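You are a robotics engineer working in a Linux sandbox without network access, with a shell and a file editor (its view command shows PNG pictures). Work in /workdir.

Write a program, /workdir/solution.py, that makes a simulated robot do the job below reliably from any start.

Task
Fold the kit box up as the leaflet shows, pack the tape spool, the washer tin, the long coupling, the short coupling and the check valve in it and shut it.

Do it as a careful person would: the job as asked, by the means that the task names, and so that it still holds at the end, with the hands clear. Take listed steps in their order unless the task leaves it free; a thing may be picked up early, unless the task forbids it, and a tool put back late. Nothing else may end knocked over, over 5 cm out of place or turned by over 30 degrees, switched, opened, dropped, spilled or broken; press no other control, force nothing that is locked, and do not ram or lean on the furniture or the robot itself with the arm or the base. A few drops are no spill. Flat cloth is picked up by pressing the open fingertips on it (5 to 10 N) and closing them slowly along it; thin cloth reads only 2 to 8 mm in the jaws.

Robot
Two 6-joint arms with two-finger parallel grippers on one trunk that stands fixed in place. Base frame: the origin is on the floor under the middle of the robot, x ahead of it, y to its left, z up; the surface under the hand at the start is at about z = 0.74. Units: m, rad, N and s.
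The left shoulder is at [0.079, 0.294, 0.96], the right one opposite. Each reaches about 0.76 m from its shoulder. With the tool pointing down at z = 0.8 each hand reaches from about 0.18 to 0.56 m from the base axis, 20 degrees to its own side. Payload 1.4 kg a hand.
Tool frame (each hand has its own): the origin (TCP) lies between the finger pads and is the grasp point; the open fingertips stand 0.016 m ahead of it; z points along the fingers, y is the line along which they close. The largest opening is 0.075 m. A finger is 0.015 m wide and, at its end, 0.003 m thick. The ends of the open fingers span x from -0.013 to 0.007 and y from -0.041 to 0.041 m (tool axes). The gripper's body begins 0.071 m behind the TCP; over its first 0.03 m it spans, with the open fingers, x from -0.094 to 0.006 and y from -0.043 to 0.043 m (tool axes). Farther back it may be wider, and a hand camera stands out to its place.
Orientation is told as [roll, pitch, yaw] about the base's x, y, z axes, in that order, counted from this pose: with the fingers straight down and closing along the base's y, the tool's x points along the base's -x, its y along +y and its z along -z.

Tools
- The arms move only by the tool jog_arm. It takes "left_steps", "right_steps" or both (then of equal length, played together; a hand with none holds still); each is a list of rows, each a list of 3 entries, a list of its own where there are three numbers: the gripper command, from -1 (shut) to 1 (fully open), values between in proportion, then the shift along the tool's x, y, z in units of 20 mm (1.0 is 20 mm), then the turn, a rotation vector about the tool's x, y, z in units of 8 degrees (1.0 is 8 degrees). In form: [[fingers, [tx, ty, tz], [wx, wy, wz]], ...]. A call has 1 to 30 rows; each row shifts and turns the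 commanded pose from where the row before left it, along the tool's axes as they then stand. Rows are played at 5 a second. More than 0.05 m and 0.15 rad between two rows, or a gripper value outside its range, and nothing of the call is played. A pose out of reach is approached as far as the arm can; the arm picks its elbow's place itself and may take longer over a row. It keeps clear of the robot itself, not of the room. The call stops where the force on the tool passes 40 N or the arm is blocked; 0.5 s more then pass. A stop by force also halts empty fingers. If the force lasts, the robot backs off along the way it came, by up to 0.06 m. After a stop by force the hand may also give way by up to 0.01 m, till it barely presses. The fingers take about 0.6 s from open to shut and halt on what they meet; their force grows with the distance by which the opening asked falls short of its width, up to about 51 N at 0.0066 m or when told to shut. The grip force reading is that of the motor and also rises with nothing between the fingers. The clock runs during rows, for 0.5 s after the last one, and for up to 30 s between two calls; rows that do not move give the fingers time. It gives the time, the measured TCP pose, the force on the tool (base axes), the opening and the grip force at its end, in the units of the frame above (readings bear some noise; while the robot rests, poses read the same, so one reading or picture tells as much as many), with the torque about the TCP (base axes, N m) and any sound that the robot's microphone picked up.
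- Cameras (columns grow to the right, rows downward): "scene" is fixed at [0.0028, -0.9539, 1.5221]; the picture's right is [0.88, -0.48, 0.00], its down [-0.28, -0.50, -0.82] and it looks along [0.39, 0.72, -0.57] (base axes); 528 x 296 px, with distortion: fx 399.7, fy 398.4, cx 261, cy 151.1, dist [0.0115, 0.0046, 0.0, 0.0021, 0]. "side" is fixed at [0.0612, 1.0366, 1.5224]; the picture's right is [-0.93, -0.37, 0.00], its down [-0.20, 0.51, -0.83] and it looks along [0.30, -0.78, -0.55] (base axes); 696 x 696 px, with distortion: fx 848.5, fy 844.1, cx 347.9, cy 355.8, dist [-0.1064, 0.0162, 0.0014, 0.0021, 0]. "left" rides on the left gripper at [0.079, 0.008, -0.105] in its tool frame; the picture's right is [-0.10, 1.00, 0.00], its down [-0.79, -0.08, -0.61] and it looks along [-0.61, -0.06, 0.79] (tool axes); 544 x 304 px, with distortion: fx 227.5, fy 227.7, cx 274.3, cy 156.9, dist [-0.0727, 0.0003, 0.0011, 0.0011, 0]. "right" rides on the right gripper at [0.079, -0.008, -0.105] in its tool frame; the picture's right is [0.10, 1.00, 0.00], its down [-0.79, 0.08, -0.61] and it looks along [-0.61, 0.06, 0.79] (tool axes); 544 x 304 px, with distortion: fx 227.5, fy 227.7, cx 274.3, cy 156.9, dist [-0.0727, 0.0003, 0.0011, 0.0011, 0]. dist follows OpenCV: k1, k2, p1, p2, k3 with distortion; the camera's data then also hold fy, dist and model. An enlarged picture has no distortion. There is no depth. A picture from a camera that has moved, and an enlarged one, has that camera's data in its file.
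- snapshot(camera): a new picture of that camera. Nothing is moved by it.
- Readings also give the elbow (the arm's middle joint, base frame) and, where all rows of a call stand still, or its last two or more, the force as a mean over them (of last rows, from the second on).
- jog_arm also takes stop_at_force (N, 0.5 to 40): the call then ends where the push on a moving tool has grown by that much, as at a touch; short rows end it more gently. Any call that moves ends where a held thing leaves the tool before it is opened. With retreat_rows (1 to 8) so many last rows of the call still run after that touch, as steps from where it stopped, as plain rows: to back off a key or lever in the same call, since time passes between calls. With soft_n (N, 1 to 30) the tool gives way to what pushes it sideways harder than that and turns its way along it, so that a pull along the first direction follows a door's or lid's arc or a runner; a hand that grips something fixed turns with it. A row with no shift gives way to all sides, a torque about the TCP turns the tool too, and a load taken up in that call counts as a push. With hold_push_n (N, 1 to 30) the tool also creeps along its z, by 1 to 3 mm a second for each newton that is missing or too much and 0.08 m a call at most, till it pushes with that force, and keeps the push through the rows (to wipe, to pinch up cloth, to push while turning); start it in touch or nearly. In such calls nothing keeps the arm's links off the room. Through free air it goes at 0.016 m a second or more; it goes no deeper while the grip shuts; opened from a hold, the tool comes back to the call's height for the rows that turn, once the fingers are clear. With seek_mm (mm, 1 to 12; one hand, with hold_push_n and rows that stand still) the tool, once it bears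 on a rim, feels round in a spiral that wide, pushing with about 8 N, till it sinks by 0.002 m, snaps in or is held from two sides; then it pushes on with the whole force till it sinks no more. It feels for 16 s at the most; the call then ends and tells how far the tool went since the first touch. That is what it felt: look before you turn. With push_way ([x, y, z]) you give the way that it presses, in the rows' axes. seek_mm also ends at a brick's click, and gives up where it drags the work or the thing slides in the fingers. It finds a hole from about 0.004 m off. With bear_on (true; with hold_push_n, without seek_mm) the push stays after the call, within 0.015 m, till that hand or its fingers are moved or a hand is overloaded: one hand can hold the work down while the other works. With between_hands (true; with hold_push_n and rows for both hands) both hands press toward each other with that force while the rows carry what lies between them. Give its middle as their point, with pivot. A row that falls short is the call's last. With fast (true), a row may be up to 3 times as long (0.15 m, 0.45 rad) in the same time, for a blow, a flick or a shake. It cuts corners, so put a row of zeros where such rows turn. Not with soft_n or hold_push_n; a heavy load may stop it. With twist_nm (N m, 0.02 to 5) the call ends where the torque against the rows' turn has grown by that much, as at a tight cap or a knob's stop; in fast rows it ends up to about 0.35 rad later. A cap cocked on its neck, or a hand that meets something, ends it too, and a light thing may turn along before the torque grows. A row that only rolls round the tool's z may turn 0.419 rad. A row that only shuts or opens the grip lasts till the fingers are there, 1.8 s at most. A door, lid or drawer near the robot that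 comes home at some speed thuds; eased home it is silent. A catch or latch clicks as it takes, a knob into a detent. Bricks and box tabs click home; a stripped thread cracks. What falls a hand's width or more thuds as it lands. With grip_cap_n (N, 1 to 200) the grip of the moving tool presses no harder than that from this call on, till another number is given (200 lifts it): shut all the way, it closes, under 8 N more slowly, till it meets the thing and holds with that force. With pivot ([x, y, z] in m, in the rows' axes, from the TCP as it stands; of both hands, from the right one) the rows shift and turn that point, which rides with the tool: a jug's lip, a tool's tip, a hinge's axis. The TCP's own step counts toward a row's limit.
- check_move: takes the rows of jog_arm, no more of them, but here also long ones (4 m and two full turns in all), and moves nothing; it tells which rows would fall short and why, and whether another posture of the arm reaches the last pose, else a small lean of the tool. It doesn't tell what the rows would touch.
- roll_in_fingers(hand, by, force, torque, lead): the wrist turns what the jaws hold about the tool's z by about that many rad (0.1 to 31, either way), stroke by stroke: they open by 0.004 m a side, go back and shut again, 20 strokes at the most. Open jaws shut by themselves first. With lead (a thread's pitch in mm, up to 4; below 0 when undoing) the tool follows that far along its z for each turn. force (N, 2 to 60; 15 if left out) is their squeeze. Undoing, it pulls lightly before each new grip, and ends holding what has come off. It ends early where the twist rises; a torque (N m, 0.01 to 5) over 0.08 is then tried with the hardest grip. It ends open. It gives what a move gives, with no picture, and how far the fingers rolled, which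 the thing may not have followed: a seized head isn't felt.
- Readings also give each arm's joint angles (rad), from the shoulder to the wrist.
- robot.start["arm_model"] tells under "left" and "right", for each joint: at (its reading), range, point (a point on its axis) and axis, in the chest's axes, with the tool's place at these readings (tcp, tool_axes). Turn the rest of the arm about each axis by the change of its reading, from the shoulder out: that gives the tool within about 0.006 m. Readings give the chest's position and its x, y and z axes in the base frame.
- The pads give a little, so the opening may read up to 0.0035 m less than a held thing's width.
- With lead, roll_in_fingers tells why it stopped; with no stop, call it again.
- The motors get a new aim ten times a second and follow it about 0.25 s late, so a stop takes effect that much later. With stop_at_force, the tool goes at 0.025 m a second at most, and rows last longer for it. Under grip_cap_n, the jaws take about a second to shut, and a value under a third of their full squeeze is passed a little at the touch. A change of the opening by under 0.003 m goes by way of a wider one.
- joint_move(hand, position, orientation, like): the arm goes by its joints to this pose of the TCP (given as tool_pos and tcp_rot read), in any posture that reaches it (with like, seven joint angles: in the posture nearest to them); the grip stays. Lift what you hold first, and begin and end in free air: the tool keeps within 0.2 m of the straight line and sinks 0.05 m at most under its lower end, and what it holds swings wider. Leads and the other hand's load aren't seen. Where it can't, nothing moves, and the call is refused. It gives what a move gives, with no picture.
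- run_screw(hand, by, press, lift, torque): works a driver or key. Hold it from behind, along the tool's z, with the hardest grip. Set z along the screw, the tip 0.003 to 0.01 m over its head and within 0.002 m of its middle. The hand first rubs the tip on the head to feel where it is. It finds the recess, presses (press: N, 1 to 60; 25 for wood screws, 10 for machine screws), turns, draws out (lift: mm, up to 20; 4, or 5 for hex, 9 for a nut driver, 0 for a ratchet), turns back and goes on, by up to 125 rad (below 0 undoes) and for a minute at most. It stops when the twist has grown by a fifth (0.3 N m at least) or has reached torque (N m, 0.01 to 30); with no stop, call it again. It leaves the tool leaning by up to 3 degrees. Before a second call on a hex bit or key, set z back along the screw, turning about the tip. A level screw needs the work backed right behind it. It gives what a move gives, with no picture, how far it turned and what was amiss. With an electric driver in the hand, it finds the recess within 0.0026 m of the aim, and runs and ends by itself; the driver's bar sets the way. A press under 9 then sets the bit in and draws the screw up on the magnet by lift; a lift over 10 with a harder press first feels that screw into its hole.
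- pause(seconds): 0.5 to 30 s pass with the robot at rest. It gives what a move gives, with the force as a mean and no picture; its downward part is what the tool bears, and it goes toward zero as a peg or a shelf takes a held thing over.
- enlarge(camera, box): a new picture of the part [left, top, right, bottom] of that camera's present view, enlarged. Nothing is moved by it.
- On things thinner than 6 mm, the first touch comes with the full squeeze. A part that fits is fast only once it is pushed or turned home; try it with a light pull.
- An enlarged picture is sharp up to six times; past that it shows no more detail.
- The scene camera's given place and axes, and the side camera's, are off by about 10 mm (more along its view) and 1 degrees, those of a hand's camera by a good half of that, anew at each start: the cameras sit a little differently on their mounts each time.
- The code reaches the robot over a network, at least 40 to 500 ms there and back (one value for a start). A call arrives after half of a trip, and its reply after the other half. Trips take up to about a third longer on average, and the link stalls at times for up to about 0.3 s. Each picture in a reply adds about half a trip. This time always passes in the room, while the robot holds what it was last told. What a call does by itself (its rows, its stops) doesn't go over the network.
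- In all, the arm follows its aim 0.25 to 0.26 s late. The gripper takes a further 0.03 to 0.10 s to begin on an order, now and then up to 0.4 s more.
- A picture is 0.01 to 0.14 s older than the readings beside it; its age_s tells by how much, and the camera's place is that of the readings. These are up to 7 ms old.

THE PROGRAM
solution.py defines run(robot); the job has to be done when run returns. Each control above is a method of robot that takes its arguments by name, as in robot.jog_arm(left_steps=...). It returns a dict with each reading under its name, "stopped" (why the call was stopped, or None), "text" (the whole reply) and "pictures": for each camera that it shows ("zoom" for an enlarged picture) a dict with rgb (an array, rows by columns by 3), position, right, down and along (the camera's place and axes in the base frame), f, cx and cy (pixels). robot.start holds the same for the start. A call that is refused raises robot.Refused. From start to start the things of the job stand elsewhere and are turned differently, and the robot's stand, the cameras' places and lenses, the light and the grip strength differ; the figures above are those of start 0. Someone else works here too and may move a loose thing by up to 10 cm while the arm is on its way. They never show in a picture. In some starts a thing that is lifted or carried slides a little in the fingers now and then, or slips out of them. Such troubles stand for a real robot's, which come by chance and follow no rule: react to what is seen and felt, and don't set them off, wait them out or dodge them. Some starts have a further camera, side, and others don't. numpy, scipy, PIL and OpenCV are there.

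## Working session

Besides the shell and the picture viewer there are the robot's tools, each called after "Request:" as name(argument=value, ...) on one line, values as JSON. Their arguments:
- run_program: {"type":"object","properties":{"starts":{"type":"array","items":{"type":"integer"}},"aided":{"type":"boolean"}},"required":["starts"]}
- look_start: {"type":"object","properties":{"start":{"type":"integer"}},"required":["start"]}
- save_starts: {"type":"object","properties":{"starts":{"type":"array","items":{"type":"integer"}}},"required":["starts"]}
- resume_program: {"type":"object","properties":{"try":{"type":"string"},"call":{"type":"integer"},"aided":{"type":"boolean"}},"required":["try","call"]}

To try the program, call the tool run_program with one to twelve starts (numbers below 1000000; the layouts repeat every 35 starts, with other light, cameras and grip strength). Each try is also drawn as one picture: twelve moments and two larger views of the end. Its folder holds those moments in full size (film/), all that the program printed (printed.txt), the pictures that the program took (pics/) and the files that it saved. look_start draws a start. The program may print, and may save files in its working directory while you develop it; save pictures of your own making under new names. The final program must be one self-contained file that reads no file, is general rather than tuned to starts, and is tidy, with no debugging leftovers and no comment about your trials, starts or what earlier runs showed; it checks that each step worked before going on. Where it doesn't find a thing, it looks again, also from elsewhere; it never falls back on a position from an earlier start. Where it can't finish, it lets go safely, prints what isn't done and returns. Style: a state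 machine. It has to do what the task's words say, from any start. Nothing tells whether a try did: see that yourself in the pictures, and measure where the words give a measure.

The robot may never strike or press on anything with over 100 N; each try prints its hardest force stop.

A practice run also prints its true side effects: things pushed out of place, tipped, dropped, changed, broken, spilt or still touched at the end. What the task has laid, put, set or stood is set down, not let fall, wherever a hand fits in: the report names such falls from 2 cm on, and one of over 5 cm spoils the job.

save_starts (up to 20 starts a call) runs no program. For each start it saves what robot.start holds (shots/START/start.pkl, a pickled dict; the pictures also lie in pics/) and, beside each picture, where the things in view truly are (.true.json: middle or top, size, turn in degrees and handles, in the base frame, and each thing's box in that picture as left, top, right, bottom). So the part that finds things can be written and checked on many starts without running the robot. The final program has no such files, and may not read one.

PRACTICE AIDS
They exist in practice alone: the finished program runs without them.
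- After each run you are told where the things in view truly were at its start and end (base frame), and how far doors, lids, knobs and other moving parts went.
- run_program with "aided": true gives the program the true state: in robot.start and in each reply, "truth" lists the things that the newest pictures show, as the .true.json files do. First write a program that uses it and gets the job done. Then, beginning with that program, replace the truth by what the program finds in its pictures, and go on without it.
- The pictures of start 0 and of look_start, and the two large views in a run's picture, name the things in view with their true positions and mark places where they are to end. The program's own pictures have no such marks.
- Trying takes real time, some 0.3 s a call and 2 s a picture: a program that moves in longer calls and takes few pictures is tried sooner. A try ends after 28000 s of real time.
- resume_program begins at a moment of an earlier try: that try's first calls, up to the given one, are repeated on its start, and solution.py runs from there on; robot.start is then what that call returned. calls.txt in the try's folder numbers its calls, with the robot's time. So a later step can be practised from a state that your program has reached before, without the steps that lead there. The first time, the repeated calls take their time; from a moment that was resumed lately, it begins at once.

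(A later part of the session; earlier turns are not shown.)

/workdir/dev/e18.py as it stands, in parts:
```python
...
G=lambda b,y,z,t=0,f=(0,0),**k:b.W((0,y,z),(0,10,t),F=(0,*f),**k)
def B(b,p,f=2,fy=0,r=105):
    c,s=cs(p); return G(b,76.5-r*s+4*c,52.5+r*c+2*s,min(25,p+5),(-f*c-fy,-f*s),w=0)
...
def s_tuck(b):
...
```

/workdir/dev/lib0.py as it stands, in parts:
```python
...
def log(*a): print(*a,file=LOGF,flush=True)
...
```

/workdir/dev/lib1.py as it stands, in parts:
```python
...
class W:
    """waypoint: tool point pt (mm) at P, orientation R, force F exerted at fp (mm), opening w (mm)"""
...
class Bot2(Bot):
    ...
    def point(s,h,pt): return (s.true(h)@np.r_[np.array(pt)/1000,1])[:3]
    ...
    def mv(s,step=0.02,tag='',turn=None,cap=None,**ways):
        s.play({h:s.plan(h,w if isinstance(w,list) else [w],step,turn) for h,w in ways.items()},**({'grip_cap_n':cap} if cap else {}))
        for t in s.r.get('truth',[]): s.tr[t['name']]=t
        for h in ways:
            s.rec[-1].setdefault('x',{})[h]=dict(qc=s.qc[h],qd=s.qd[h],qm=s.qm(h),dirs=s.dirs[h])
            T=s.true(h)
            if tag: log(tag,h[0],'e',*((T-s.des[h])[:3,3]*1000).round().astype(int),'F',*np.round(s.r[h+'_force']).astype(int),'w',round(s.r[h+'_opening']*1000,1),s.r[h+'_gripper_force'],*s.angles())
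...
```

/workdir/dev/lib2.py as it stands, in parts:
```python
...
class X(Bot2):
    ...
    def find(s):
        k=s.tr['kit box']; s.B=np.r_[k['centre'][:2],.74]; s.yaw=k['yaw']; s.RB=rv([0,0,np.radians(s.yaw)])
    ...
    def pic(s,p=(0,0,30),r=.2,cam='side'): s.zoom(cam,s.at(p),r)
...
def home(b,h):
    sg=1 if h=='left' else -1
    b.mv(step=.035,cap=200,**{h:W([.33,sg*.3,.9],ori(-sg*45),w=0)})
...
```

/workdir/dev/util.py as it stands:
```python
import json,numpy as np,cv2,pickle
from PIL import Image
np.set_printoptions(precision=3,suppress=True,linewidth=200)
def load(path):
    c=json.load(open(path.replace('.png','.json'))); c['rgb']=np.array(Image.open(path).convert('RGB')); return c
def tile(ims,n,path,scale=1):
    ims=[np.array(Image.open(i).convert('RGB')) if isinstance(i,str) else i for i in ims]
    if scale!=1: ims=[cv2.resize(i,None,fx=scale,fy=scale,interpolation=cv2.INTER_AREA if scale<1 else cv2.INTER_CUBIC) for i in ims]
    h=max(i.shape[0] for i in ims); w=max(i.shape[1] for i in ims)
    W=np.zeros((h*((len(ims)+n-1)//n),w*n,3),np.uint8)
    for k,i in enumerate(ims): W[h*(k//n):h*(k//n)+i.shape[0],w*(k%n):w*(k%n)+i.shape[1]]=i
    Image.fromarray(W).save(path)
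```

```bash
cd /workdir; cat dev/lib2.py; cat dev/e18.py; cat dev/mk.py; cat dev/last.sh
```

```text
import base64
TIP=(-1.5,0,16); KEYS='cmd qc qd dirs des tr F w model'.split()
class X(Bot2):
    def __init__(s,robot):
        s.calls=0; s.stage=None
        if STATE:
            s.__dict__.update(pickle.loads(base64.b64decode(STATE))); s.robot=robot; s.r=robot.start; s.rec=[]; s.kin={h:Kin(s.model,h) for h in s.cmd}
            s.cams={k:dict(v,rgb=np.zeros(v['rgb'])) for k,v in s.cams.items()}
        else:
            super().__init__(robot); s.model={'arm_model':robot.start['arm_model']}
            for t in robot.start['truth']: s.tr[t['name']]=t
        s.find()
    def mark(s,name):
        log('==',name); pickle.dump(dict({k:getattr(s,k) for k in KEYS},stage=name,calls=s.calls+len(s.rec),cams={k:dict(v,rgb=v['rgb'].shape) for k,v in s.cams.items()}),open(f'state_{name}.pkl','wb'))
    def find(s):
        k=s.tr['kit box']; s.B=np.r_[k['centre'][:2],.74]; s.yaw=k['yaw']; s.RB=rv([0,0,np.radians(s.yaw)])
    def at(s,p): return s.B+s.RB@np.array(p,float)/1000
    def W(s,p,o,pt=TIP,F=(0,0,0),**k): return W(s.at(p),s.RB@ori(*o),pt,F=s.RB@np.array(F,float),**k)
    def ang(s,n): return s.tr['kit box '+n]['now']
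    def pic(s,p=(0,0,30),r=.2,cam='side'): s.zoom(cam,s.at(p),r)
    def angles(s):
        new={n[8:]:t['now'] for n,t in s.tr.items() if 'now' in t}; old=getattr(s,'old',{}); s.old=new
        k=s.tr['kit box']; pose=k['centre']+[k['yaw'],k['tilt']]; ch=pose!=getattr(s,'op',0); s.op=pose
        return ' '.join(f"{''.join(w[0] for w in n.split())}={a}" for n,a in new.items() if abs(a-old.get(n,0))>=.7),pose if ch else ''
def hold(b,h,p,o,P=18):
    b.mv(cap=200,**{h:[b.W((*p,80),o,w=0),b.W((*p,10),o)]})
    b.mv(step=.004,tag='hold',**{h:[b.W((*p,3),o),b.W((*p,1),o,F=(0,0,-P/2)),b.W((*p,0),o,F=(0,0,-P))]}); b.held=h,p,o
def unhold(b,h,p,o):
    b.mv(**{h:[b.W((*p,2),o,F=(0,0,-6)),b.W((*p,6),o),b.W((*p,90),o)]})
def home(b,h):
    sg=1 if h=='left' else -1
    b.mv(step=.035,cap=200,**{h:W([.33,sg*.3,.9],ori(-sg*45),w=0)})
def trial(b,h,E,n,yaw,name,cap,Fi,e,g=4,lean=0,P=18,T=12,w=73,N=9):
    n=np.r_[n,0.]; sg=np.sign(ori(yaw)[:,1]@n); ta=lambda w:(-1.5,-sg*w/2,16); tb=lambda w:(-1.5,sg*w/2,16); O=lambda t:(yaw,lean,sg*(t+e)); t0=-5.5
    A=lambda z:np.r_[E,z]-g*n; out=[]; loc=lambda p:(b.point(h,p)-b.B)@b.RB*1000
    def st():
        ww=b.r[h+'_opening']*1000; a=loc(ta(ww)); c=loc(tb(ww))
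        out.append(f"t{np.degrees(np.arcsin((a-c)[2]/ww)):.1f} a{b.ang(name)} w{ww:.1f} S{b.r[h+'_gripper_force']:.0f}")
    b.find()
    b.mv(cap=200,**{h:[b.W(A(60),O(t0),ta(w),w=w),b.W(A(8),O(t0),ta(w))]})
    b.mv(step=.004,**{h:[b.W(A(0),O(t0),ta(w)),b.W(A(-.5),O(t0),ta(w),F=(0,0,-P/2)),b.W(A(-1),O(t0),ta(w),F=(0,0,-P))]}); st()
    b.mv(cap=cap,**{h:[b.W(A(-1),O(t0+6*u),ta(w-min(15,30*u)),F=n*Fi*u-[0,0,P],fp=(0,sg*(-33+min(u,.75)*80),16),w=w-30*u) for u in np.arange(1,N+1)/N]}); st()
    w1=b.r[h+'_opening']*1000; PB=loc(tb(w1))
    for T in range(3,T+1,7):
        b.mv(turn=.04,cap=cap+T%2*.3,**{h:[b.W(PB,O(T-e),tb(w1),F=n*Fi-[0,0,P],w=0)]}); st()
        if b.r[h+'_gripper_force']<3: break
        w2=b.r[h+'_opening']*1000; PB=PB-n*(w1-w2); w1=w2
    b.mv(**{h:[b.W(PB,O(T-e),tb(w1),F=(0,0,-10),w=w1+5),b.W(PB,O(T-e),tb(w1+5),F=(0,0,-4)),b.W(PB+[0,0,10],O(T-e),tb(w1+5),w=w1+15),b.W(PB+[0,0,60],O(10),tb(w1))]})
    return ' | '.join(out[1:]),b.ang(name)
def run(robot):
    b=X(robot); S=[k[2:] for k in globals() if k.startswith('s_')]
    try:
        for n in S[S.index(b.stage) if b.stage else 0:]: b.mark(n); globals()['s_'+n](b)
    except Halt: b.pic()
    finally: b.save()
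UP=np.array([0,0,1.])
def cs(a): return np.cos(np.radians(a)),np.sin(np.radians(a))
HINGE={'fw':(None,(0,-76.5),(-1,0)),'wt':('fw',(0,-127.5),(-1,0)),'iw':('wt',(0,-134.2),(-1,0)),'bw':(None,(0,76.5),(1,0)),'lid':('bw',(0,127.5),(1,0)),'flap':('lid',(0,270.5),(1,0))}
for sx in(-1,1):
    HINGE['side',sx]=(None,(sx*91.5,0),(0,-sx)); HINGE['wing',sx]=('lid',(sx*86.9,0),(0,-sx))
    for sy in(-1,1): HINGE['ear',sx,sy]=(('side',sx),(0,sy*73),(sy,0))
def frame(name,*a):
    if name is None: return np.eye(4)
    par,p,ax=HINGE[name]; p=np.r_[p,1.5]; R=rv(np.r_[ax,0]*np.radians(a[-1]))
    return frame(par,*a[:-1])@T_(p-R@p,R)
def on(b,Fr,p,z,x,lean=0,**k):
    z=np.r_[z,0.]; x=np.r_[x,0.]; R=np.c_[x,np.cross(z,x),z]@rv([0,-np.radians(lean),0]); k['F']=b.RB@np.array(k.get('F',(0,0,0)),float)
    return W(b.at((Fr@np.r_[p,1.5,1])[:3]),b.RB@Fr[:3,:3]@R,TIP,**k)
def shift(x=0,y=0,z=0): return T_((x,y,z))
def lift(b,h,E,n,yaw,name,lean=0,w=73,need=12):
    for cap,P in ((15,19),(15,19),(17,21),(17,22),(15,19)):
        o,r=trial(b,h,E,n,yaw,name,cap,0,.5,lean=lean,w=w,P=P,T=38); log(name,cap,o[-75:],r)
        if r>need: break
    b.find()
def push(b,h,C,n,yaw,name,L=51,lean=0,tilt=0,last=19,end=160,cycles=3):
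    n=np.r_[n,0.]; sg=np.sign(ori(yaw)[:,1]@n); o=(yaw,lean,sg*tilt); a0=b.ang(name); C=np.r_[C,1.5]; ov=min(14,L*cs(a0)[1]-1)
    def E(a,k=1):
        c,s=cs(a); e=max(0,40-a); f=(2.7+a/70)/cs(90-a-e)[0]*k
        return b.W(C+L*(UP*s-n*c)-UP*ov-n*3,o,(-1.5,sg*3,16),F=f*(n*cs(e)[0]+UP*cs(e)[1]))
    def P(a,r,f):
        c,s=cs(a); t=n*s+UP*c
        return b.W(C+r*(UP*s-n*c)-1.5*t,o,(-1.5,sg*3,16),F=f*t)
    S=C-n*(L+10)
    b.mv(cap=200,**{h:[b.W(S+UP*75,o,w=0),b.W(S+UP*(L*cs(a0)[1]-ov),o)]})
    b.mv(step=.005,**{h:[E(a0,0),E(a0,.5),E(a0+5),E(a0+15),E(max(45,a0+20))]})
    b.mv(step=.008,tag='p80',**{h:[E(60),E(80)]})
    r=L-12
    if not cycles: b.mv(step=.008,tag='p90',**{h:[E(92,1.2)]*2}); b.mv(tag='up',**{h:[E(70,.4),E(45,0),E(30,0),b.W(C-n*L+UP*80,o)]})
    for i in range(cycles):
        if i: b.mv(**{h:[P(60,80,0),P(60,r,0)]})
        b.mv(step=.01,tag='press',**{h:[P(a,r,f) for a,f in ((90,2 if i else 4),(110,4),(125,6),(140,7),(end,8),(end,last),(end,last))]})
        b.mv(step=.008,tag='up',**{h:[P(end,r,4),P(130,r-3,2),P(110,r-5,1),P(90,r-5,0),P(70,r-5,0),P(80,85,0)]})
def go(b,h,w,**k):
    """turn by way of yaw 0 when the half turn is near"""
    mid=[]
    if np.linalg.norm(vr(b.des[h][:3,:3].T@w.T[:3,:3]))>2.2: mid=[W((b.des[h][:3,3]+w.T[:3,3])/2,ori(0),(0,0,0))]
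    b.mv(step=.035,turn=.13,cap=200,**{h:mid+[w]},**k)
def about(p,ax,a):
    p=np.array(p,float); R=rv(np.array(ax,float)*np.radians(a)); return T_(p-R@p,R)
OL=(-10,10,26); OR=(10,10,-26)
def s_wings(b):
    b.find(); H=('right',(0,145),OR); go(b,'left',b.W((0,290,90),(-30,5),w=0)); go(b,'right',b.W((*H[1],100),OR,w=0)); hold(b,*H,P=21)
    push(b,'left',(-86.9,222),(1,0),-90,'left lid wing',43,lean=22,last=10,end=170,cycles=1)
    b.mv(left=b.W((0,250,100),(-90,12)))
    push(b,'left',(86.9,222),(-1,0),-90,'right lid wing',43,lean=22,last=10,end=170,cycles=1)
    push(b,'left',(0,270.5),(0,-1),0,'lid flap',43,lean=10,cycles=0); unhold(b,*H); b.pic((0,150,30))
def s_tilt2(b):
    b.find(); home(b,'right'); h='left'; d=(np.array([.352,-.03,.74])-b.B)@b.RB*1000
    P=lambda s,t,z=0,u=0,**k:on(b,shift(d[0]*u,d[1]*u,z)@about((0,76.5,1.5),(-1,0,0),t)@frame(('side',-1),s),(-116,-15),(1,0),(0,1),0,**k)
    go(b,h,P(90,0,65,w=50)); b.mv(left=[P(90,0)]); b.mv(cap=200,tag='clamp',left=[P(90,0,w=0)]*4)
    b.mv(tag='t50',left=[P(90,t,F=(0,0,-3)) for t in (5,15,25,35,45)]); b.fake=(.36,-.055)
    b.mv(tag='back',left=[P(90,t,0,1-t/40) for t in (40,25,10,0)]+[P(90,0,0,1,w=35)]*3+[P(90,0,120,1)])
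SLOT={'tape spool':(-44,18),'washer tin':(42,22),'long coupling':(-3,-25),'short coupling':(45,-32),'check valve':(-48,-36)}
def s_pack(b):
    b.find(); home(b,'left')
    for name,h,yaw,w,z in (('tape spool','left',-90,52,4),('washer tin','left',-90,42,4),('check valve','right',-70,21,8),('short coupling','right',-99,33,2),('long coupling','right',-59,33,2)):
        c=np.r_[b.tr[name]['centre'][:2],.74]-[0,.006*(name[0]=='s'),0]; le=5 if SLOT[name][0]<-20 else 20; R=ori(yaw,le); P=lambda u,**k:W(c+UP*(z+u)/1000,R,TIP,**k); S=lambda u,**k:b.W((*SLOT[name],z+3+u),(0,le),**k)
        Z=120 if h=='left' else 75; go(b,h,P(Z,w=min(75,w+24))); b.mv(**{h:[P(45)]}); b.mv(step=.012,**{h:[P(0)]});  b.mv(cap=25,tag=name,**{h:[P(0,w=0)]*6})
        b.mv(**{h:[P(Z),S(Z)]}); b.mv(step=.012,tag='set',**{h:[S(15),S(0,F=(0,0,-2))]}); b.mv(cap=200,**{h:[S(0,w=w+14)]*3+[S(Z)]}); b.find()
        if name in('washer tin','long coupling'): home(b,h)
    b.pic()
def lidframe(a,l): return frame('lid',a,l)@shift(y=127.5,z=1.5)
G=lambda b,y,z,t=0,f=(0,0),**k:b.W((0,y,z),(0,10,t),F=(0,*f),**k)
def B(b,p,f=2,fy=0,r=105):
    c,s=cs(p); return G(b,76.5-r*s+4*c,52.5+r*c+2*s,min(25,p+5),(-f*c-fy,-f*s),w=0)
def s_raise(b):
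    b.find(); a0=b.ang('back wall')
    def A(a,t,f=1.2):
        c,s=cs(a); d=cs(t); return G(b,76.5+195*c-22*d[1]+8*d[0],1.5+195*s-22*d[0]-8*d[1],t,(-f*s-f*c*.5,f*c*.7),w=0)
    go(b,'left',G(b,335,130,45,w=0)); go(b,'right',G(b,-73,100,w=30)); b.mv(right=[G(b,-73,30)]); b.mv(tag='hold',right=[G(b,-73,30,w=0)]*4+[G(b,-73,30,f=(0,-10))])
    b.mv(left=[G(b,320,55,50),A(a0,50,0)]); b.mv(step=.015,tag='a90',left=[A(a0+8,48),A(45,35),A(60,25),A(75,12),A(90,0)])
    b.mv(tag='b15',left=[B(b,0),B(b,10)])
    b.mv(tag='leave',right=[G(b,-73,30)]+[G(b,-73,30,w=30)]*3+[G(b,-75,68),G(b,-115,68,-30),G(b,-100,42,-35,w=0),G(b,-83,38,-35)]); b.find()
    b.mv(tag='b62',left=[B(b,p) for p in(25,40,50,62)]); b.pic()
def s_tuck(b):
    b.find()
    def T(p,v,f=0,o=0):
        Fr=frame('flap',88,p+2,v); e=(p+v-180)*.7 if p+v<180 else 0
        return b.W((Fr@[0,270.5+32,-o,1])[:3],(0,10,-38),(3,2,16),F=np.r_[0,cs(e)]*f,w=0)
    b.mv(right=[G(b,-120,45,-38),G(b,-125,115,-38),T(64,50,0,14)])
    S=((64,50,0),(64,62,2),(64,75,3.5),(65,88,5),(66,102,6))
    b.mv(step=.006,tag='fold',right=[T(*x) for x in S],left=[B(b,p,2+f*.25,f*.4) for p,v,f in S]); b.pic()
    b.mv(step=.006,tag='down',right=[T(p,102,6) for p in (69,72,75,78)],left=[B(b,p,4,2.5) for p in (69,72,75,78)]); b.pic()
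    b.mv(step=.008,tag='back',right=[T(78,98,2),G(b,-85,72,-38),G(b,-110,72,-38),G(b,-105,35,-35),G(b,-83,35,-35)],left=[B(b,78,4,1)]); b.pic()
    b.mv(step=.01,tag='b90',left=[B(b,90,7,1)]); b.mv(step=.01,tag='press',left=[B(b,90,9,4)]); b.pic()
    b.mv(step=.01,tag='off',left=[B(b,90),G(b,-25,80,25),G(b,100,200)]); home(b,'right'); b.mv(tag='end',left=G(b,150,200)); b.pic((0,50,50))
def s_end3(b): pass
import warnings; warnings.simplefilter("ignore")
import sys,pickle,base64,glob
src=open('dev/lib0.py').read()+open('dev/lib1.py').read()
st=None
if len(sys.argv)>3:
    d=glob.glob(f'runs/{int(sys.argv[2]):03d}_*')[0]; raw=open(f'{d}/state_{sys.argv[3]}.pkl','rb').read(); st=base64.b64encode(raw).decode()
    print(d,'call',pickle.loads(raw)['calls'])
src+=f'STATE={st!r}\n'+open('dev/lib2.py').read()+open('dev/'+sys.argv[1]).read()
open('solution.py','w').write(src); compile(src,'s','exec')
# dry run on an ideal robot
import os,numpy as np; sys.path.insert(0,'/workdir/dev'); import hand
start=pickle.load(open('runs/020_start13/rec.pkl','rb'))['start']; os.makedirs('/tmp/dry',exist_ok=True); os.chdir('/tmp/dry'); G={}; exec(src,G)
class Fake:
    def __init__(s): s.start=start; s.rows=0
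    def jog_arm(s,**k):
        s.rows+=len(k.get('left_steps') or k['right_steps']); b=sys._getframe(1).f_locals['s']; r=dict(start,stopped=None,text='clock')
        for h in b.kin:
            T=b.kin[h].fk(b.qd[h]); r[h+'_tool_pos']=T[:3,3]; r[h+'_tcp_rot']=G['Rot'].from_matrix(T[:3,:3]@G['R0']).as_euler('xyz'); r[h+'_joint angles']=np.insert(b.qd[h],2,0); r[h+'_opening']=max(0,b.w[h])/1000
        g=hand.gap(b.des['left'],max(0,round(b.w['left'])),b.des['right'],max(0,round(b.w['right'])))
        if g[0]<12: G["log"]("GAP",*g)
        for h in b.kin:
            P=hand.cloud(max(0,round(b.w[h])),6.)[0]@b.des[h][:3,:3].T+b.des[h][:3,3]; m=P[(P[:,2]<.91)&(P[:,2]>.79),0]
            o='left' if h=='right' else 'right'; J=b.kin[o].fk(b.qd[o],True)[2]; Jh=b.kin[h].fk(b.qd[h],True)[2]; seg=lambda J:np.vstack([np.linspace(J[i],J[i+1],15) for i in range(1,5)])
            t=hand.cKDTree(seg(J)); d=min(t.query(P)[0].min()-.04,t.query(seg(Jh))[0].min()-.08)
            if d<.03: G['log']('GAP arm',h,round(d*1000))
            if len(m) and m.min()<.175: G['log']('BODY',h,m.min())
        r['truth']=[dict(t,now=20) if 'now' in t else dict(t,centre=[*getattr(b,'fake',b.B)[:2],.741],yaw=b.yaw) if t['name']=='kit box' else t for t in b.tr.values()]
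        s.last=r; return r
    def enlarge(s,**k): return getattr(s,'last',start)
    snapshot=pause=enlarge
f=Fake(); G['run'](f); L=open('log.txt').read().split('\n')
print('dry rows',f.rows,' | '.join(l for l in L if l.startswith(('==','UNRE','GAP','BODY'))))
#!/bin/bash
# usage: last.sh [cols] [scale] [index list]
cd /workdir; d=$(ls -d runs/* | tail -1); cut -c1-${W:-230} $d/log.txt | tail -${N:-60}; tail -8 $d/printed.txt
python3 -c "
import sys,glob; sys.path.insert(0,'dev')
from util import *
f=[x for x in sorted(glob.glob('$d/pics/*.png')) if '/000_' not in x]
sel='$3'
if sel: f=eval('f[%s]'%sel) if ':' in sel else [f[int(i)] for i in sel.split(',')]
print([x.split('/')[-1][:-4] for x in f])
ims=[np.array(Image.open(i).convert('RGB')) for i in f]
ims=[cv2.resize(i[60:-180],(544,356),interpolation=cv2.INTER_AREA) if i.shape[0]>600 else i for i in ims]
tile(ims,${1:-3},'/tmp/o.png',${2:-0.7})"
```

Request:
resume_program(try="043_start13", call=194, aided=true)

```text
start 13: the program ran to its end; ended at 847 s after 92 calls; force stops 1, the hardest at 40 N; side effects: none; picture: runs/056_start13/film.png
truly, at the start (base frame, m): kit box middle [0.398, -0.116, 0.741], turned 0.0 degrees; tape spool middle [0.275, 0.282, 0.748], turned 92.0 degrees; kit box inside top [0.398, -0.114, 0.743], turned 0.0 degrees; washer tin middle [0.341, 0.249, 0.75], turned -176.0 degrees; long coupling middle [0.299, -0.309, 0.761], turned 121.0 degrees; short coupling middle [0.243, -0.447, 0.754], turned 141.0 degrees; check valve middle [0.304, -0.366, 0.752], turned -172.0 degrees; kit box left front ear middle [0.28, -0.217, 0.741], turned to 0.0 degrees (shut 90.0, open 0.0); kit box inner wall middle [0.397, -0.275, 0.741], turned to 0.0 degrees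 (shut 90.0, open 0.0); kit box wall top middle [0.397, -0.247, 0.741], turned to 0.0 degrees (shut 90.0, open 0.0); kit box front wall middle [0.397, -0.218, 0.741], turned to 0.0 degrees (shut 90.0, open 0.0); kit box left side middle [0.281, -0.115, 0.741], turned to -0.0 degrees (shut 90.0, open 0.0); kit box right front ear middle [0.515, -0.219, 0.741], turned to -0.0 degrees (shut 90.0, open 0.0); kit box lid flap middle [0.4, 0.176, 0.741], turned to 0.0 degrees (shut 90.0, open 0.0); kit box right side middle [0.515, -0.116, 0.742], turned to -0.0 degrees (shut 90.0, open 0.0); kit box left back ear middle [0.282, -0.013, 0.741], turned to 0.0 degrees (shut 90.0, open 0.0)
truly, at the end (base frame, m): kit box middle [0.377, -0.055, 0.741], turned -3.0 degrees; tape spool middle [0.328, -0.019, 0.751], turned 177.0 degrees; kit box inside top [0.377, -0.053, 0.743], turned -3.0 degrees; washer tin middle [0.413, -0.029, 0.753], turned -82.0 degrees; long coupling middle [0.362, -0.087, 0.764], turned -180.0 degrees; short coupling middle [0.413, -0.092, 0.757], turned -121.0 degrees; check valve middle [0.322, -0.094, 0.755], turned -104.0 degrees; kit box lid flap middle [0.38, 0.009, 0.935], turned to 27.0 degrees (shut 90.0, open 0.0); kit box lid middle [0.381, 0.039, 0.85], turned to 54.5 degrees (shut 90.0, open 0.0); kit box left lid wing middle [0.295, 0.023, 0.848], turned to 93.0 degrees (shut 90.0, open 0.0); kit box right lid wing middle [0.466, 0.015, 0.848], turned to 93.2 degrees (shut 90.0, open 0.0); kit box back wall middle [0.381, 0.039, 0.761], turned to 48.8 degrees (shut 90.0, open 0.0); kit box left back ear middle [0.317, 0.023, 0.767], turned to 86.2 degrees (shut 90.0, open 0.0); kit box right back ear middle [0.444, 0.017, 0.767],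 turned to 86.2 degrees (shut 90.0, open 0.0); kit box wall top middle [0.374, -0.128, 0.793], turned to 82.9 degrees (shut 90.0, open 0.0); kit box front wall middle [0.373, -0.131, 0.767], turned to 89.5 degrees (shut 90.0, open 0.0)
truly, parts that move: kit box left front ear turns from 90 (shut) to 0 (open) degrees: 0 at the start, 0 to 0 on the way, 0 at the end; kit box inner wall turns from 90 (shut) to 0 (open) degrees: 0 at the start, 0 to 96.7 on the way, 96.2 at the end; kit box wall top turns from 90 (shut) to 0 (open) degrees: 0 at the start, 0 to 84.5 on the way, 82.9 at the end; kit box front wall turns from 90 (shut) to 0 (open) degrees: 0 at the start, 0 to 90 on the way, 89.5 at the end; kit box left side turns from 90 (shut) to 0 (open) degrees: -0 at the start, -0 to 89.2 on the way, 89.1 at the end; kit box right front ear turns from 90 (shut) to 0 (open) degrees: -0 at the start, -0 to 89.6 on the way, 89.6 at the end; kit box lid flap turns from 90 (shut) to 0 (open) degrees: 0 at the start, 0 to 95.5 on the way, 27 at the end; kit box right side turns from 90 (shut) to 0 (open) degrees: -0 at the start, -0 to 90.2 on the way, 88.9 at the end
```

```bash
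cd /workdir; W=200 N=28 bash dev/last.sh 4 0.7 -8:
```

```text
tape spool l e -2 1 0 F -1 1 6 w 49.0 22.7 bw=10.2 l=-1.1 [0.367, -0.051, 0.75, 0.0, 6]
set l e -4 2 0 F -2 2 7 w 49.0 22.6  [0.367, -0.052, 0.741, 0.0, 0]
washer tin l e -2 -1 -1 F 1 0 4 w 41.0 21.8 lbe=80.2 
set l e -5 4 0 F 0 0 7 w 41.0 21.8  
check valve r e -6 -1 1 F 0 2 4 w 19.2 22.8  
set r e -8 -5 1 F -1 -1 8 w 19.2 22.4  
short coupling r e -3 -2 6 F 1 1 6 w 33.6 22.7  [0.366, -0.056, 0.741, 1.0, 0]
set r e -8 -5 4 F 0 0 12 w 33.6 22.7  
long coupling r e -4 -4 0 F 0 0 6 w 33.6 21.3  [0.367, -0.063, 0.741, 1.0, 0]
set r e -10 -6 0 F -2 -1 9 w 33.6 21.0  
== raise
hold r e -5 0 -2 F 2 1 12 w 8.6 59.5 iw=96.7 wt=83.8 
a90 l e 2 -6 1 F -5 6 -3 w 0.0 45.7 l=52.0 [0.367, -0.064, 0.742, 1.0, 0]
b15 l e -3 -4 -1 F 6 -3 1 w 0.0 45.5 l=53.9 [0.367, -0.064, 0.741, 1.0, 0]
leave r e -4 -5 -3 F 0 -1 2 w 0.0 45.5 wt=83.0 
b62 l e -2 0 -1 F -5 5 1 w 0.0 45.2 bw=84.8 llw=93.0 rlw=93.2 l=66.1 [0.374, -0.074, 0.741, -2.0, 0]
== tuck
fold r e -3 7 2 F 0 -2 4 w 0.0 45.2 lf=59.4 l=76.1 [0.377, -0.057, 0.741, -3.0, 0]
fold l e -1 -9 -2 F -4 5 1 w 0.0 45.2  
down r e -4 16 13 F 0 -1 6 w 0.0 45.2 lf=43.3 l=87.4 [0.377, -0.055, 0.741, -3.0, 0]
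down l e -3 -7 -9 F 0 1 2 w 0.0 45.3  
back r e -6 -2 0 F 0 -1 3 w 0.0 45.3  
back l e -2 -5 -10 F 1 0 3 w 0.0 45.5  
b90 l e -2 -2 3 F 0 0 9 w 0.0 45.9 lf=14.8 l=90.3 
press l e -3 -3 2 F 1 3 12 w 0.0 45.4 lf=8.7 
off l e -1 -3 -1 F 0 -1 -3 w 0.0 45.0 lf=27.0 l=54.5 
end l e 0 0 -1 F 5 -6 2 w 0.0 45.4 lbe=86.2 bw=48.8 rbe=86.2 
== end3
['271_zoom', '320_zoom', '330_zoom', '333_zoom', '336_zoom', '338_zoom', '341_zoom', '345_zoom']
```

View /tmp/o.png

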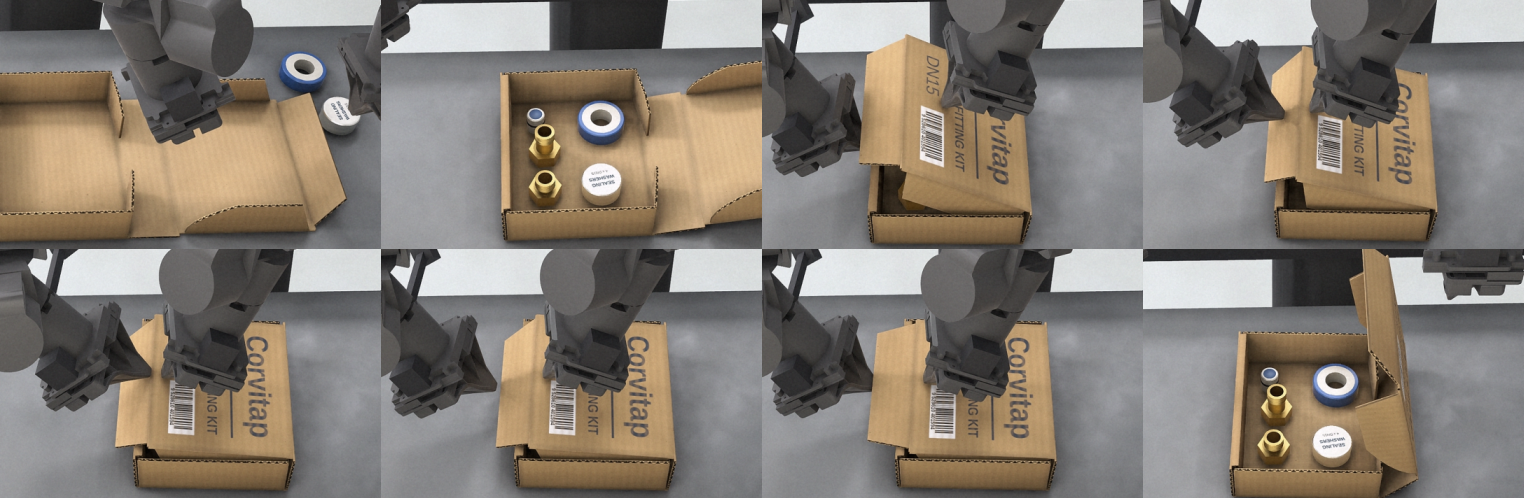

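```bash
cd /workdir
python3 - <<'E'
s=open('dev/e18.py').read()
s=s[:s.index('def s_tuck')]+'''def s_tuck(b):
    b.find(); FP=(-1.5,3,16); LP=(-1.5,-3,16); loc=lambda h,p:(b.point(h,p)-b.B)@b.RB*1000
    T=lambda y,z,f=0,g=0:b.W((0,y,z),(0,10,-32),FP,F=(0,f,-g),w=0)
    K=lambda y,z,f=0:b.W((0,y,z),(0,10,25),LP,F=(0,-f,0),w=0)
    b.mv(right=[G(b,-120,45,-35),G(b,-125,125,-35),T(-72,128)])
    b.mv(step=.008,tag='on',right=[T(-72,112),T(-76,96,.3,1),T(-79,80,.7,1.3)]); b.pic()
    b.mv(tag='behind',left=[G(b,0,135,25),K(100,100),K(100,40),K(84,40)]); b.pic()
    for y,f in ((-72,2),(-66,3.5),(-60,4.5),(-58,5.2),(-58,5.9),(-58,6.6),(-58,7.3),(-58,8),(-58,8.7)):
        b.mv(step=.006,tag='fold',right=[T(y,80,f,1.3+f*.15)],left=[K(82,40,f)]); F=loc('right',FP); L=loc('left',LP); log(F.round(),L.round())
        if L[1]-F[1]<141: break
    b.pic()
    b.mv(step=.006,tag='down',right=[T(y-1,58,f,1.5)],left=[K(82,40,f)]); b.pic()
    b.mv(step=.006,tag='relax',right=[T(-66,58,1,1.5)],left=[K(84,40,0)])
    b.mv(tag='top',left=[K(100,40),K(100,100),G(b,0,110,25),B(b,78,1,r=95)]); b.pic()
    b.mv(step=.01,tag='back',right=[T(-80,66),G(b,-110,72,-35),G(b,-105,35,-35),G(b,-83,35,-35)])
    b.mv(step=.01,tag='b90',left=[B(b,90,7,0,r=95)]); b.mv(step=.01,tag='press',left=[B(b,90,11,3,r=95)]); b.pic()
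    b.mv(step=.01,tag='off',left=[B(b,90,r=95),G(b,-15,80,25),G(b,100,200)]); home(b,'right'); b.mv(tag='end',left=G(b,150,200)); b.pic((0,50,50))
def s_end3(b): pass
'''
open('dev/e19.py','w').write(s)
E
python3 dev/mk.py e19.py 56 tuck
```

```text
runs/056_start13 call 272
dry rows 139 == tuck | == end3
```

Request:
resume_program(try="056_start13", call=272, aided=true)

```text
start 13: the program ran to its end; ended at 861 s after 22 calls; force stops 1, the hardest at 40 N; side effects: none; picture: runs/057_start13/film.png
truly, at the start (base frame, m): kit box middle [0.398, -0.116, 0.741], turned 0.0 degrees; tape spool middle [0.275, 0.282, 0.748], turned 92.0 degrees; kit box inside top [0.398, -0.114, 0.743], turned 0.0 degrees; washer tin middle [0.341, 0.249, 0.75], turned -176.0 degrees; long coupling middle [0.299, -0.309, 0.761], turned 121.0 degrees; short coupling middle [0.243, -0.447, 0.754], turned 141.0 degrees; check valve middle [0.304, -0.366, 0.752], turned -172.0 degrees; kit box left front ear middle [0.28, -0.217, 0.741], turned to 0.0 degrees (shut 90.0, open 0.0); kit box inner wall middle [0.397, -0.275, 0.741], turned to 0.0 degrees (shut 90.0, open 0.0); kit box wall top middle [0.397, -0.247, 0.741], turned to 0.0 degrees (shut 90.0, open 0.0); kit box front wall middle [0.397, -0.218, 0.741], turned to 0.0 degrees (shut 90.0, open 0.0); kit box left side middle [0.281, -0.115, 0.741], turned to -0.0 degrees (shut 90.0, open 0.0); kit box right front ear middle [0.515, -0.219, 0.741], turned to -0.0 degrees (shut 90.0, open 0.0); kit box lid flap middle [0.4, 0.176, 0.741], turned to 0.0 degrees (shut 90.0, open 0.0); kit box right side middle [0.515, -0.116, 0.742], turned to -0.0 degrees (shut 90.0, open 0.0); kit box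 left back ear middle [0.282, -0.013, 0.741], turned to 0.0 degrees (shut 90.0, open 0.0)
truly, at the end (base frame, m): kit box middle [0.385, -0.102, 0.741], turned -3.0 degrees; tape spool middle [0.336, -0.067, 0.751], turned 177.0 degrees; kit box inside top [0.385, -0.101, 0.743], turned -3.0 degrees; washer tin middle [0.421, -0.078, 0.753], turned -83.0 degrees; long coupling middle [0.37, -0.133, 0.764], turned -180.0 degrees; short coupling middle [0.421, -0.138, 0.757], turned -121.0 degrees; check valve middle [0.329, -0.14, 0.755], turned -104.0 degrees; kit box lid flap middle [0.39, 0.006, 0.94], turned to -23.0 degrees (shut 90.0, open 0.0); kit box lid middle [0.39, 0.005, 0.849], turned to 48.6 degrees (shut 90.0, open 0.0); kit box left lid wing middle [0.303, -0.011, 0.851], turned to 91.2 degrees (shut 90.0, open 0.0); kit box right lid wing middle [0.476, -0.019, 0.851], turned to 91.5 degrees (shut 90.0, open 0.0); kit box wall top middle [0.382, -0.176, 0.793], turned to 83.2 degrees (shut 90.0, open 0.0); kit box front wall middle [0.381, -0.179, 0.767], turned to 89.5 degrees (shut 90.0, open 0.0); kit box inner wall middle [0.382, -0.172, 0.768], turned to 96.0 degrees (shut 90.0, open 0.0); kit box back wall middle [0.39, -0.008, 0.76], turned to 45.5 degrees (shut 90.0, open 0.0); kit box left back ear middle [0.325, -0.024, 0.767], turned to 85.9 degrees (shut 90.0, open 0.0)
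truly, parts that move: kit box left front ear turns from 90 (shut) to 0 (open) degrees: 0 at the start, 0 to 0 on the way, 0 at the end; kit box inner wall turns from 90 (shut) to 0 (open) degrees: 0 at the start, 0 to 96.7 on the way, 96 at the end; kit box wall top turns from 90 (shut) to 0 (open) degrees: 0 at the start, 0 to 84.5 on the way, 83.2 at the end; kit box front wall turns from 90 (shut) to 0 (open) degrees: 0 at the start, 0 to 90 on the way, 89.5 at the end; kit box left side turns from 90 (shut) to 0 (open) degrees: -0 at the start, -0 to 89.2 on the way, 89.1 at the end; kit box right front ear turns from 90 (shut) to 0 (open) degrees: -0 at the start, -0 to 89.6 on the way, 89.6 at the end; kit box lid flap turns from 90 (shut) to 0 (open) degrees: 0 at the start, -70.5 to 95.6 on the way, -23 at the end; kit box right side turns from 90 (shut) to 0 (open) degrees: -0 at the start, -0 to 90.2 on the way, 88.9 at the end
```

```bash
cd /workdir; W=200 N=45 bash dev/last.sh 4 0.7 -8:
```

```text
== tuck
on r e -5 -2 -2 F 0 1 4 w 0.0 45.1 lfe=89.6 iw=96.2 wt=82.9 fw=89.5 ls=89.1 rfe=89.6 lf=56.8 rs=88.9 lbe=80.2 bw=85.8 llw=93.0 rbe=81.0 rlw=93.2 l=76.1 [0.374, -0.074, 0.741, -2.0, 0]
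behind l e -5 5 -2 F -4 3 1 w 0.0 45.3 lbe=89.3 rbe=89.3 
fold r e -5 -2 -3 F -4 -3 1 w 0.0 45.1 lf=66.2 l=75.5 [0.374, -0.073, 0.741, -2.0, 0]
fold l e -6 -1 0 F -3 4 2 w 0.0 45.0  
[ -5. -75.  77.] [-6. 81. 40.]
fold r e -4 -2 -2 F -4 -4 3 w 0.0 45.6 lf=80.1 l=73.8 
fold l e -6 -1 1 F -5 5 1 w 0.0 45.3  
[ -5. -68.  77.] [-6. 81. 40.]
fold r e -4 0 -2 F -5 -4 2 w 0.0 44.8 lf=95.5 l=72.5 [0.374, -0.074, 0.741, -2.0, 0]
fold l e -6 -2 1 F -7 8 2 w 0.0 44.9  
[ -5. -60.  78.] [-6. 80. 40.]
down r e -1 2 1 F -1 -1 3 w 0.0 45.3 lbe=87.4 bw=61.6 rbe=87.4 l=44.0 [0.376, -0.101, 0.742, -2.0, 0]
down l e -2 -8 4 F -3 3 1 w 0.0 45.3  
relax r e -4 3 0 F 2 1 -1 w 0.0 46.1 lbe=86.2 bw=48.8 rbe=86.1 l=42.9 [0.377, -0.109, 0.741, -2.0, 0]
relax l e 2 -4 2 F 4 -2 -1 w 0.0 45.7  
top l e 6 11 30 F -6 14 13 w 0.0 45.3 lf=45.7 llw=92.0 rlw=92.3 l=57.4 [0.382, -0.117, 0.741, -3.0, 0]
back r e -1 -13 10 F -1 -11 11 w 0.0 45.0 lf=3.4 bw=84.6 l=70.6 [0.386, -0.107, 0.741, -4.0, 0]
b90 l e 8 3 6 F 0 0 10 w 0.0 45.3 lf=-66.0 lbe=89.4 bw=87.0 l=86.4 [0.386, -0.101, 0.741, -4.0, 0]
press l e 7 2 3 F 2 3 13 w 0.0 45.0 lf=-70.5 l=88.3 
off l e 0 -3 0 F -6 4 -3 w 0.0 46.0 lf=-43.7 l=79.7 
end l e 0 1 0 F 6 -5 3 w 0.0 46.1 lf=-23.0 lbe=85.9 bw=45.5 l=48.6 [0.385, -0.102, 0.741, -3.0, 0]
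== end3
['331_zoom', '334_zoom', '337_zoom', '341_zoom', '343_zoom', '346_zoom', '350_zoom', '354_zoom']
```

View /tmp/o.png

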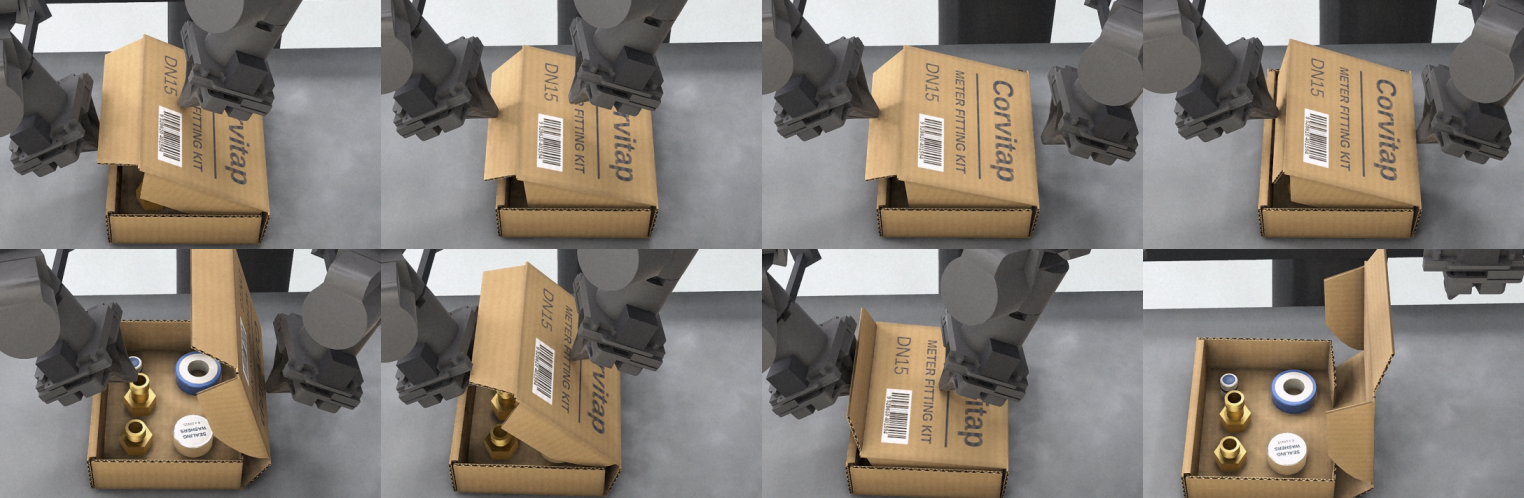

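```bash
cd /workdir; python3 - <<'E'
s=open('dev/e19.py').read()
s=s.replace("((-72,2),(-66,3.5),(-60,4.5),(-58,5.2),(-58,5.9),(-58,6.6),(-58,7.3),(-58,8),(-58,8.7))","((-72,2),(-66,3.5),(-60,4.5),(-54,5),(-52,5.4),(-52,6),(-52,6.6),(-52,7.3),(-52,8))").replace("<141","<134.5").replace("T(y-1,58,f,1.5)","T(y-3,60,f,2)").replace("T(-66,58,1,1.5)","T(-64,60,1.5,1.5)")
open('dev/e19.py','w').write(s)
E
python3 dev/mk.py e19.py 56 tuck
```

```text
runs/056_start13 call 272
dry rows 143 == tuck | == end3
```

Request:
resume_program(try="056_start13", call=272, aided=true)

```text
start 13: the program ran to its end; ended at 863 s after 23 calls; force stops 0; side effects: none; picture: runs/058_start13/film.png
truly, at the start (base frame, m): kit box middle [0.398, -0.116, 0.741], turned 0.0 degrees; tape spool middle [0.275, 0.282, 0.748], turned 92.0 degrees; kit box inside top [0.398, -0.114, 0.743], turned 0.0 degrees; washer tin middle [0.341, 0.249, 0.75], turned -176.0 degrees; long coupling middle [0.299, -0.309, 0.761], turned 121.0 degrees; short coupling middle [0.243, -0.447, 0.754], turned 141.0 degrees; check valve middle [0.304, -0.366, 0.752], turned -172.0 degrees; kit box left front ear middle [0.28, -0.217, 0.741], turned to 0.0 degrees (shut 90.0, open 0.0); kit box inner wall middle [0.397, -0.275, 0.741], turned to 0.0 degrees (shut 90.0, open 0.0); kit box wall top middle [0.397, -0.247, 0.741], turned to 0.0 degrees (shut 90.0, open 0.0); kit box front wall middle [0.397, -0.218, 0.741], turned to 0.0 degrees (shut 90.0, open 0.0); kit box left side middle [0.281, -0.115, 0.741], turned to -0.0 degrees (shut 90.0, open 0.0); kit box right front ear middle [0.515, -0.219, 0.741], turned to -0.0 degrees (shut 90.0, open 0.0); kit box lid flap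 middle [0.4, 0.176, 0.741], turned to 0.0 degrees (shut 90.0, open 0.0); kit box right side middle [0.515, -0.116, 0.742], turned to -0.0 degrees (shut 90.0, open 0.0); kit box left back ear middle [0.282, -0.013, 0.741], turned to 0.0 degrees (shut 90.0, open 0.0)
truly, at the end (base frame, m): kit box middle [0.387, -0.1, 0.741], turned -3.0 degrees; tape spool middle [0.338, -0.065, 0.751], turned 177.0 degrees; kit box inside top [0.387, -0.098, 0.743], turned -3.0 degrees; washer tin middle [0.423, -0.075, 0.753], turned -82.0 degrees; long coupling middle [0.372, -0.132, 0.764], turned -180.0 degrees; short coupling middle [0.423, -0.136, 0.757], turned -121.0 degrees; check valve middle [0.331, -0.139, 0.755], turned -104.0 degrees; kit box lid flap middle [0.392, 0.008, 0.941], turned to -21.7 degrees (shut 90.0, open 0.0); kit box lid middle [0.392, 0.007, 0.849], turned to 48.9 degrees (shut 90.0, open 0.0); kit box left lid wing middle [0.304, -0.009, 0.851], turned to 91.4 degrees (shut 90.0, open 0.0); kit box right lid wing middle [0.477, -0.017, 0.851], turned to 91.7 degrees (shut 90.0, open 0.0); kit box wall top middle [0.383, -0.174, 0.793], turned to 83.0 degrees (shut 90.0, open 0.0); kit box left front ear middle [0.321, -0.171, 0.767], turned to 89.6 degrees (shut 90.0, open 0.0); kit box front wall middle [0.383, -0.177, 0.767], turned to 89.5 degrees (shut 90.0, open 0.0); kit box inner wall middle [0.383, -0.17, 0.768], turned to 96.1 degrees (shut 90.0, open 0.0); kit box back wall middle [0.391, -0.006, 0.76], turned to 45.5 degrees (shut 90.0, open 0.0)
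truly, parts that move: kit box left front ear turns from 90 (shut) to 0 (open) degrees: 0 at the start, 0 to 89.6 on the way, 89.6 at the end; kit box inner wall turns from 90 (shut) to 0 (open) degrees: 0 at the start, 0 to 96.2 on the way, 96.1 at the end; kit box wall top turns from 90 (shut) to 0 (open) degrees: 0 at the start, 0 to 83 on the way, 83 at the end; kit box front wall turns from 90 (shut) to 0 (open) degrees: 0 at the start, 0 to 89.5 on the way, 89.5 at the end; kit box left side turns from 90 (shut) to 0 (open) degrees: -0 at the start, -0 to 89.1 on the way, 89.1 at the end; kit box right front ear turns from 90 (shut) to 0 (open) degrees: -0 at the start, -0 to 89.6 on the way, 89.6 at the end; kit box lid flap turns from 90 (shut) to 0 (open) degrees: 0 at the start, -70 to 93.2 on the way, -21.7 at the end; kit box right side turns from 90 (shut) to 0 (open) degrees: -0 at the start, -0 to -0 on the way, -0 at the end
```

```bash
cd /workdir; W=200 N=45 bash dev/last.sh 4 0.7 -8:
```

```text
== tuck
on r e -5 -2 -1 F 0 1 4 w 0.0 45.1 lfe=89.6 iw=96.2 wt=82.9 fw=89.5 ls=89.1 rfe=89.6 lf=56.0 rs=88.9 lbe=80.2 bw=85.2 llw=93.0 rbe=81.0 rlw=93.2 l=76.1 [0.374, -0.074, 0.741, -2.0, 0]
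behind l e -6 6 -2 F -5 3 2 w 0.0 45.3 lbe=89.3 rbe=89.3 
fold r e -5 -2 -3 F -4 -3 1 w 0.0 45.2 lf=64.4 [0.374, -0.073, 0.741, -2.0, 0]
fold l e -6 0 -1 F -5 5 1 w 0.0 44.6  
[ -5. -75.  76.] [-6. 81. 39.]
fold r e -4 -1 -2 F -5 -4 2 w 0.0 44.8 lf=79.4 l=74.1 
fold l e -6 -1 -1 F -4 7 1 w 0.0 44.8  
[ -5. -68.  78.] [-6. 81. 39.]
fold r e -4 0 -2 F -5 -4 2 w 0.0 44.8 lf=93.2 l=73.1 
fold l e -6 -1 -1 F -4 6 2 w 0.0 44.8  
[ -5. -60.  77.] [-6. 80. 39.]
fold r e -3 7 -1 F -6 -2 2 w 0.0 45.3 lbe=87.4 bw=61.5 rbe=87.4 l=44.2 [0.376, -0.101, 0.741, -1.0, 0]
fold l e -5 -9 2 F -4 3 1 w 0.0 45.3  
[ -4. -47.  79.] [-4. 73. 43.]
down r e -4 12 2 F 0 1 2 w 0.0 45.2 bw=60.6 [0.376, -0.104, 0.742, -1.0, 0]
down l e -4 -10 3 F -3 3 1 w 0.0 45.7  
relax r e -7 6 0 F 4 1 -2 w 0.0 45.7 lbe=86.0 bw=46.9 rbe=85.9 l=42.7 [0.377, -0.11, 0.741, -1.0, 0]
relax l e 2 -5 3 F 5 -4 -3 w 0.0 45.4  
top l e 6 13 30 F -8 15 15 w 0.0 45.3 lf=46.5 llw=92.2 l=57.3 [0.381, -0.118, 0.741, -3.0, 0]
back r e 0 -4 9 F 0 -5 10 w 0.0 45.1 lf=-15.0 bw=85.4 llw=91.4 rlw=91.7 l=74.0 [0.388, -0.098, 0.741, -4.0, 0]
b90 l e 10 1 4 F 1 0 9 w 0.0 45.0 lf=-69.2 lbe=89.4 bw=87.2 l=88.3 
press l e 10 1 3 F -1 6 14 w 0.0 44.9 lf=-70.0 
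off l e 0 -1 -3 F -6 4 -2 w 0.0 45.6 lf=-39.4 l=79.0 
end l e -2 0 0 F 6 -5 2 w 0.0 45.0 lf=-21.7 lbe=85.9 bw=45.5 l=48.9 [0.387, -0.1, 0.741, -3.0, 0]
== end3
['332_zoom', '335_zoom', '337_zoom', '342_zoom', '344_zoom', '347_zoom', '351_zoom', '356_zoom']
```

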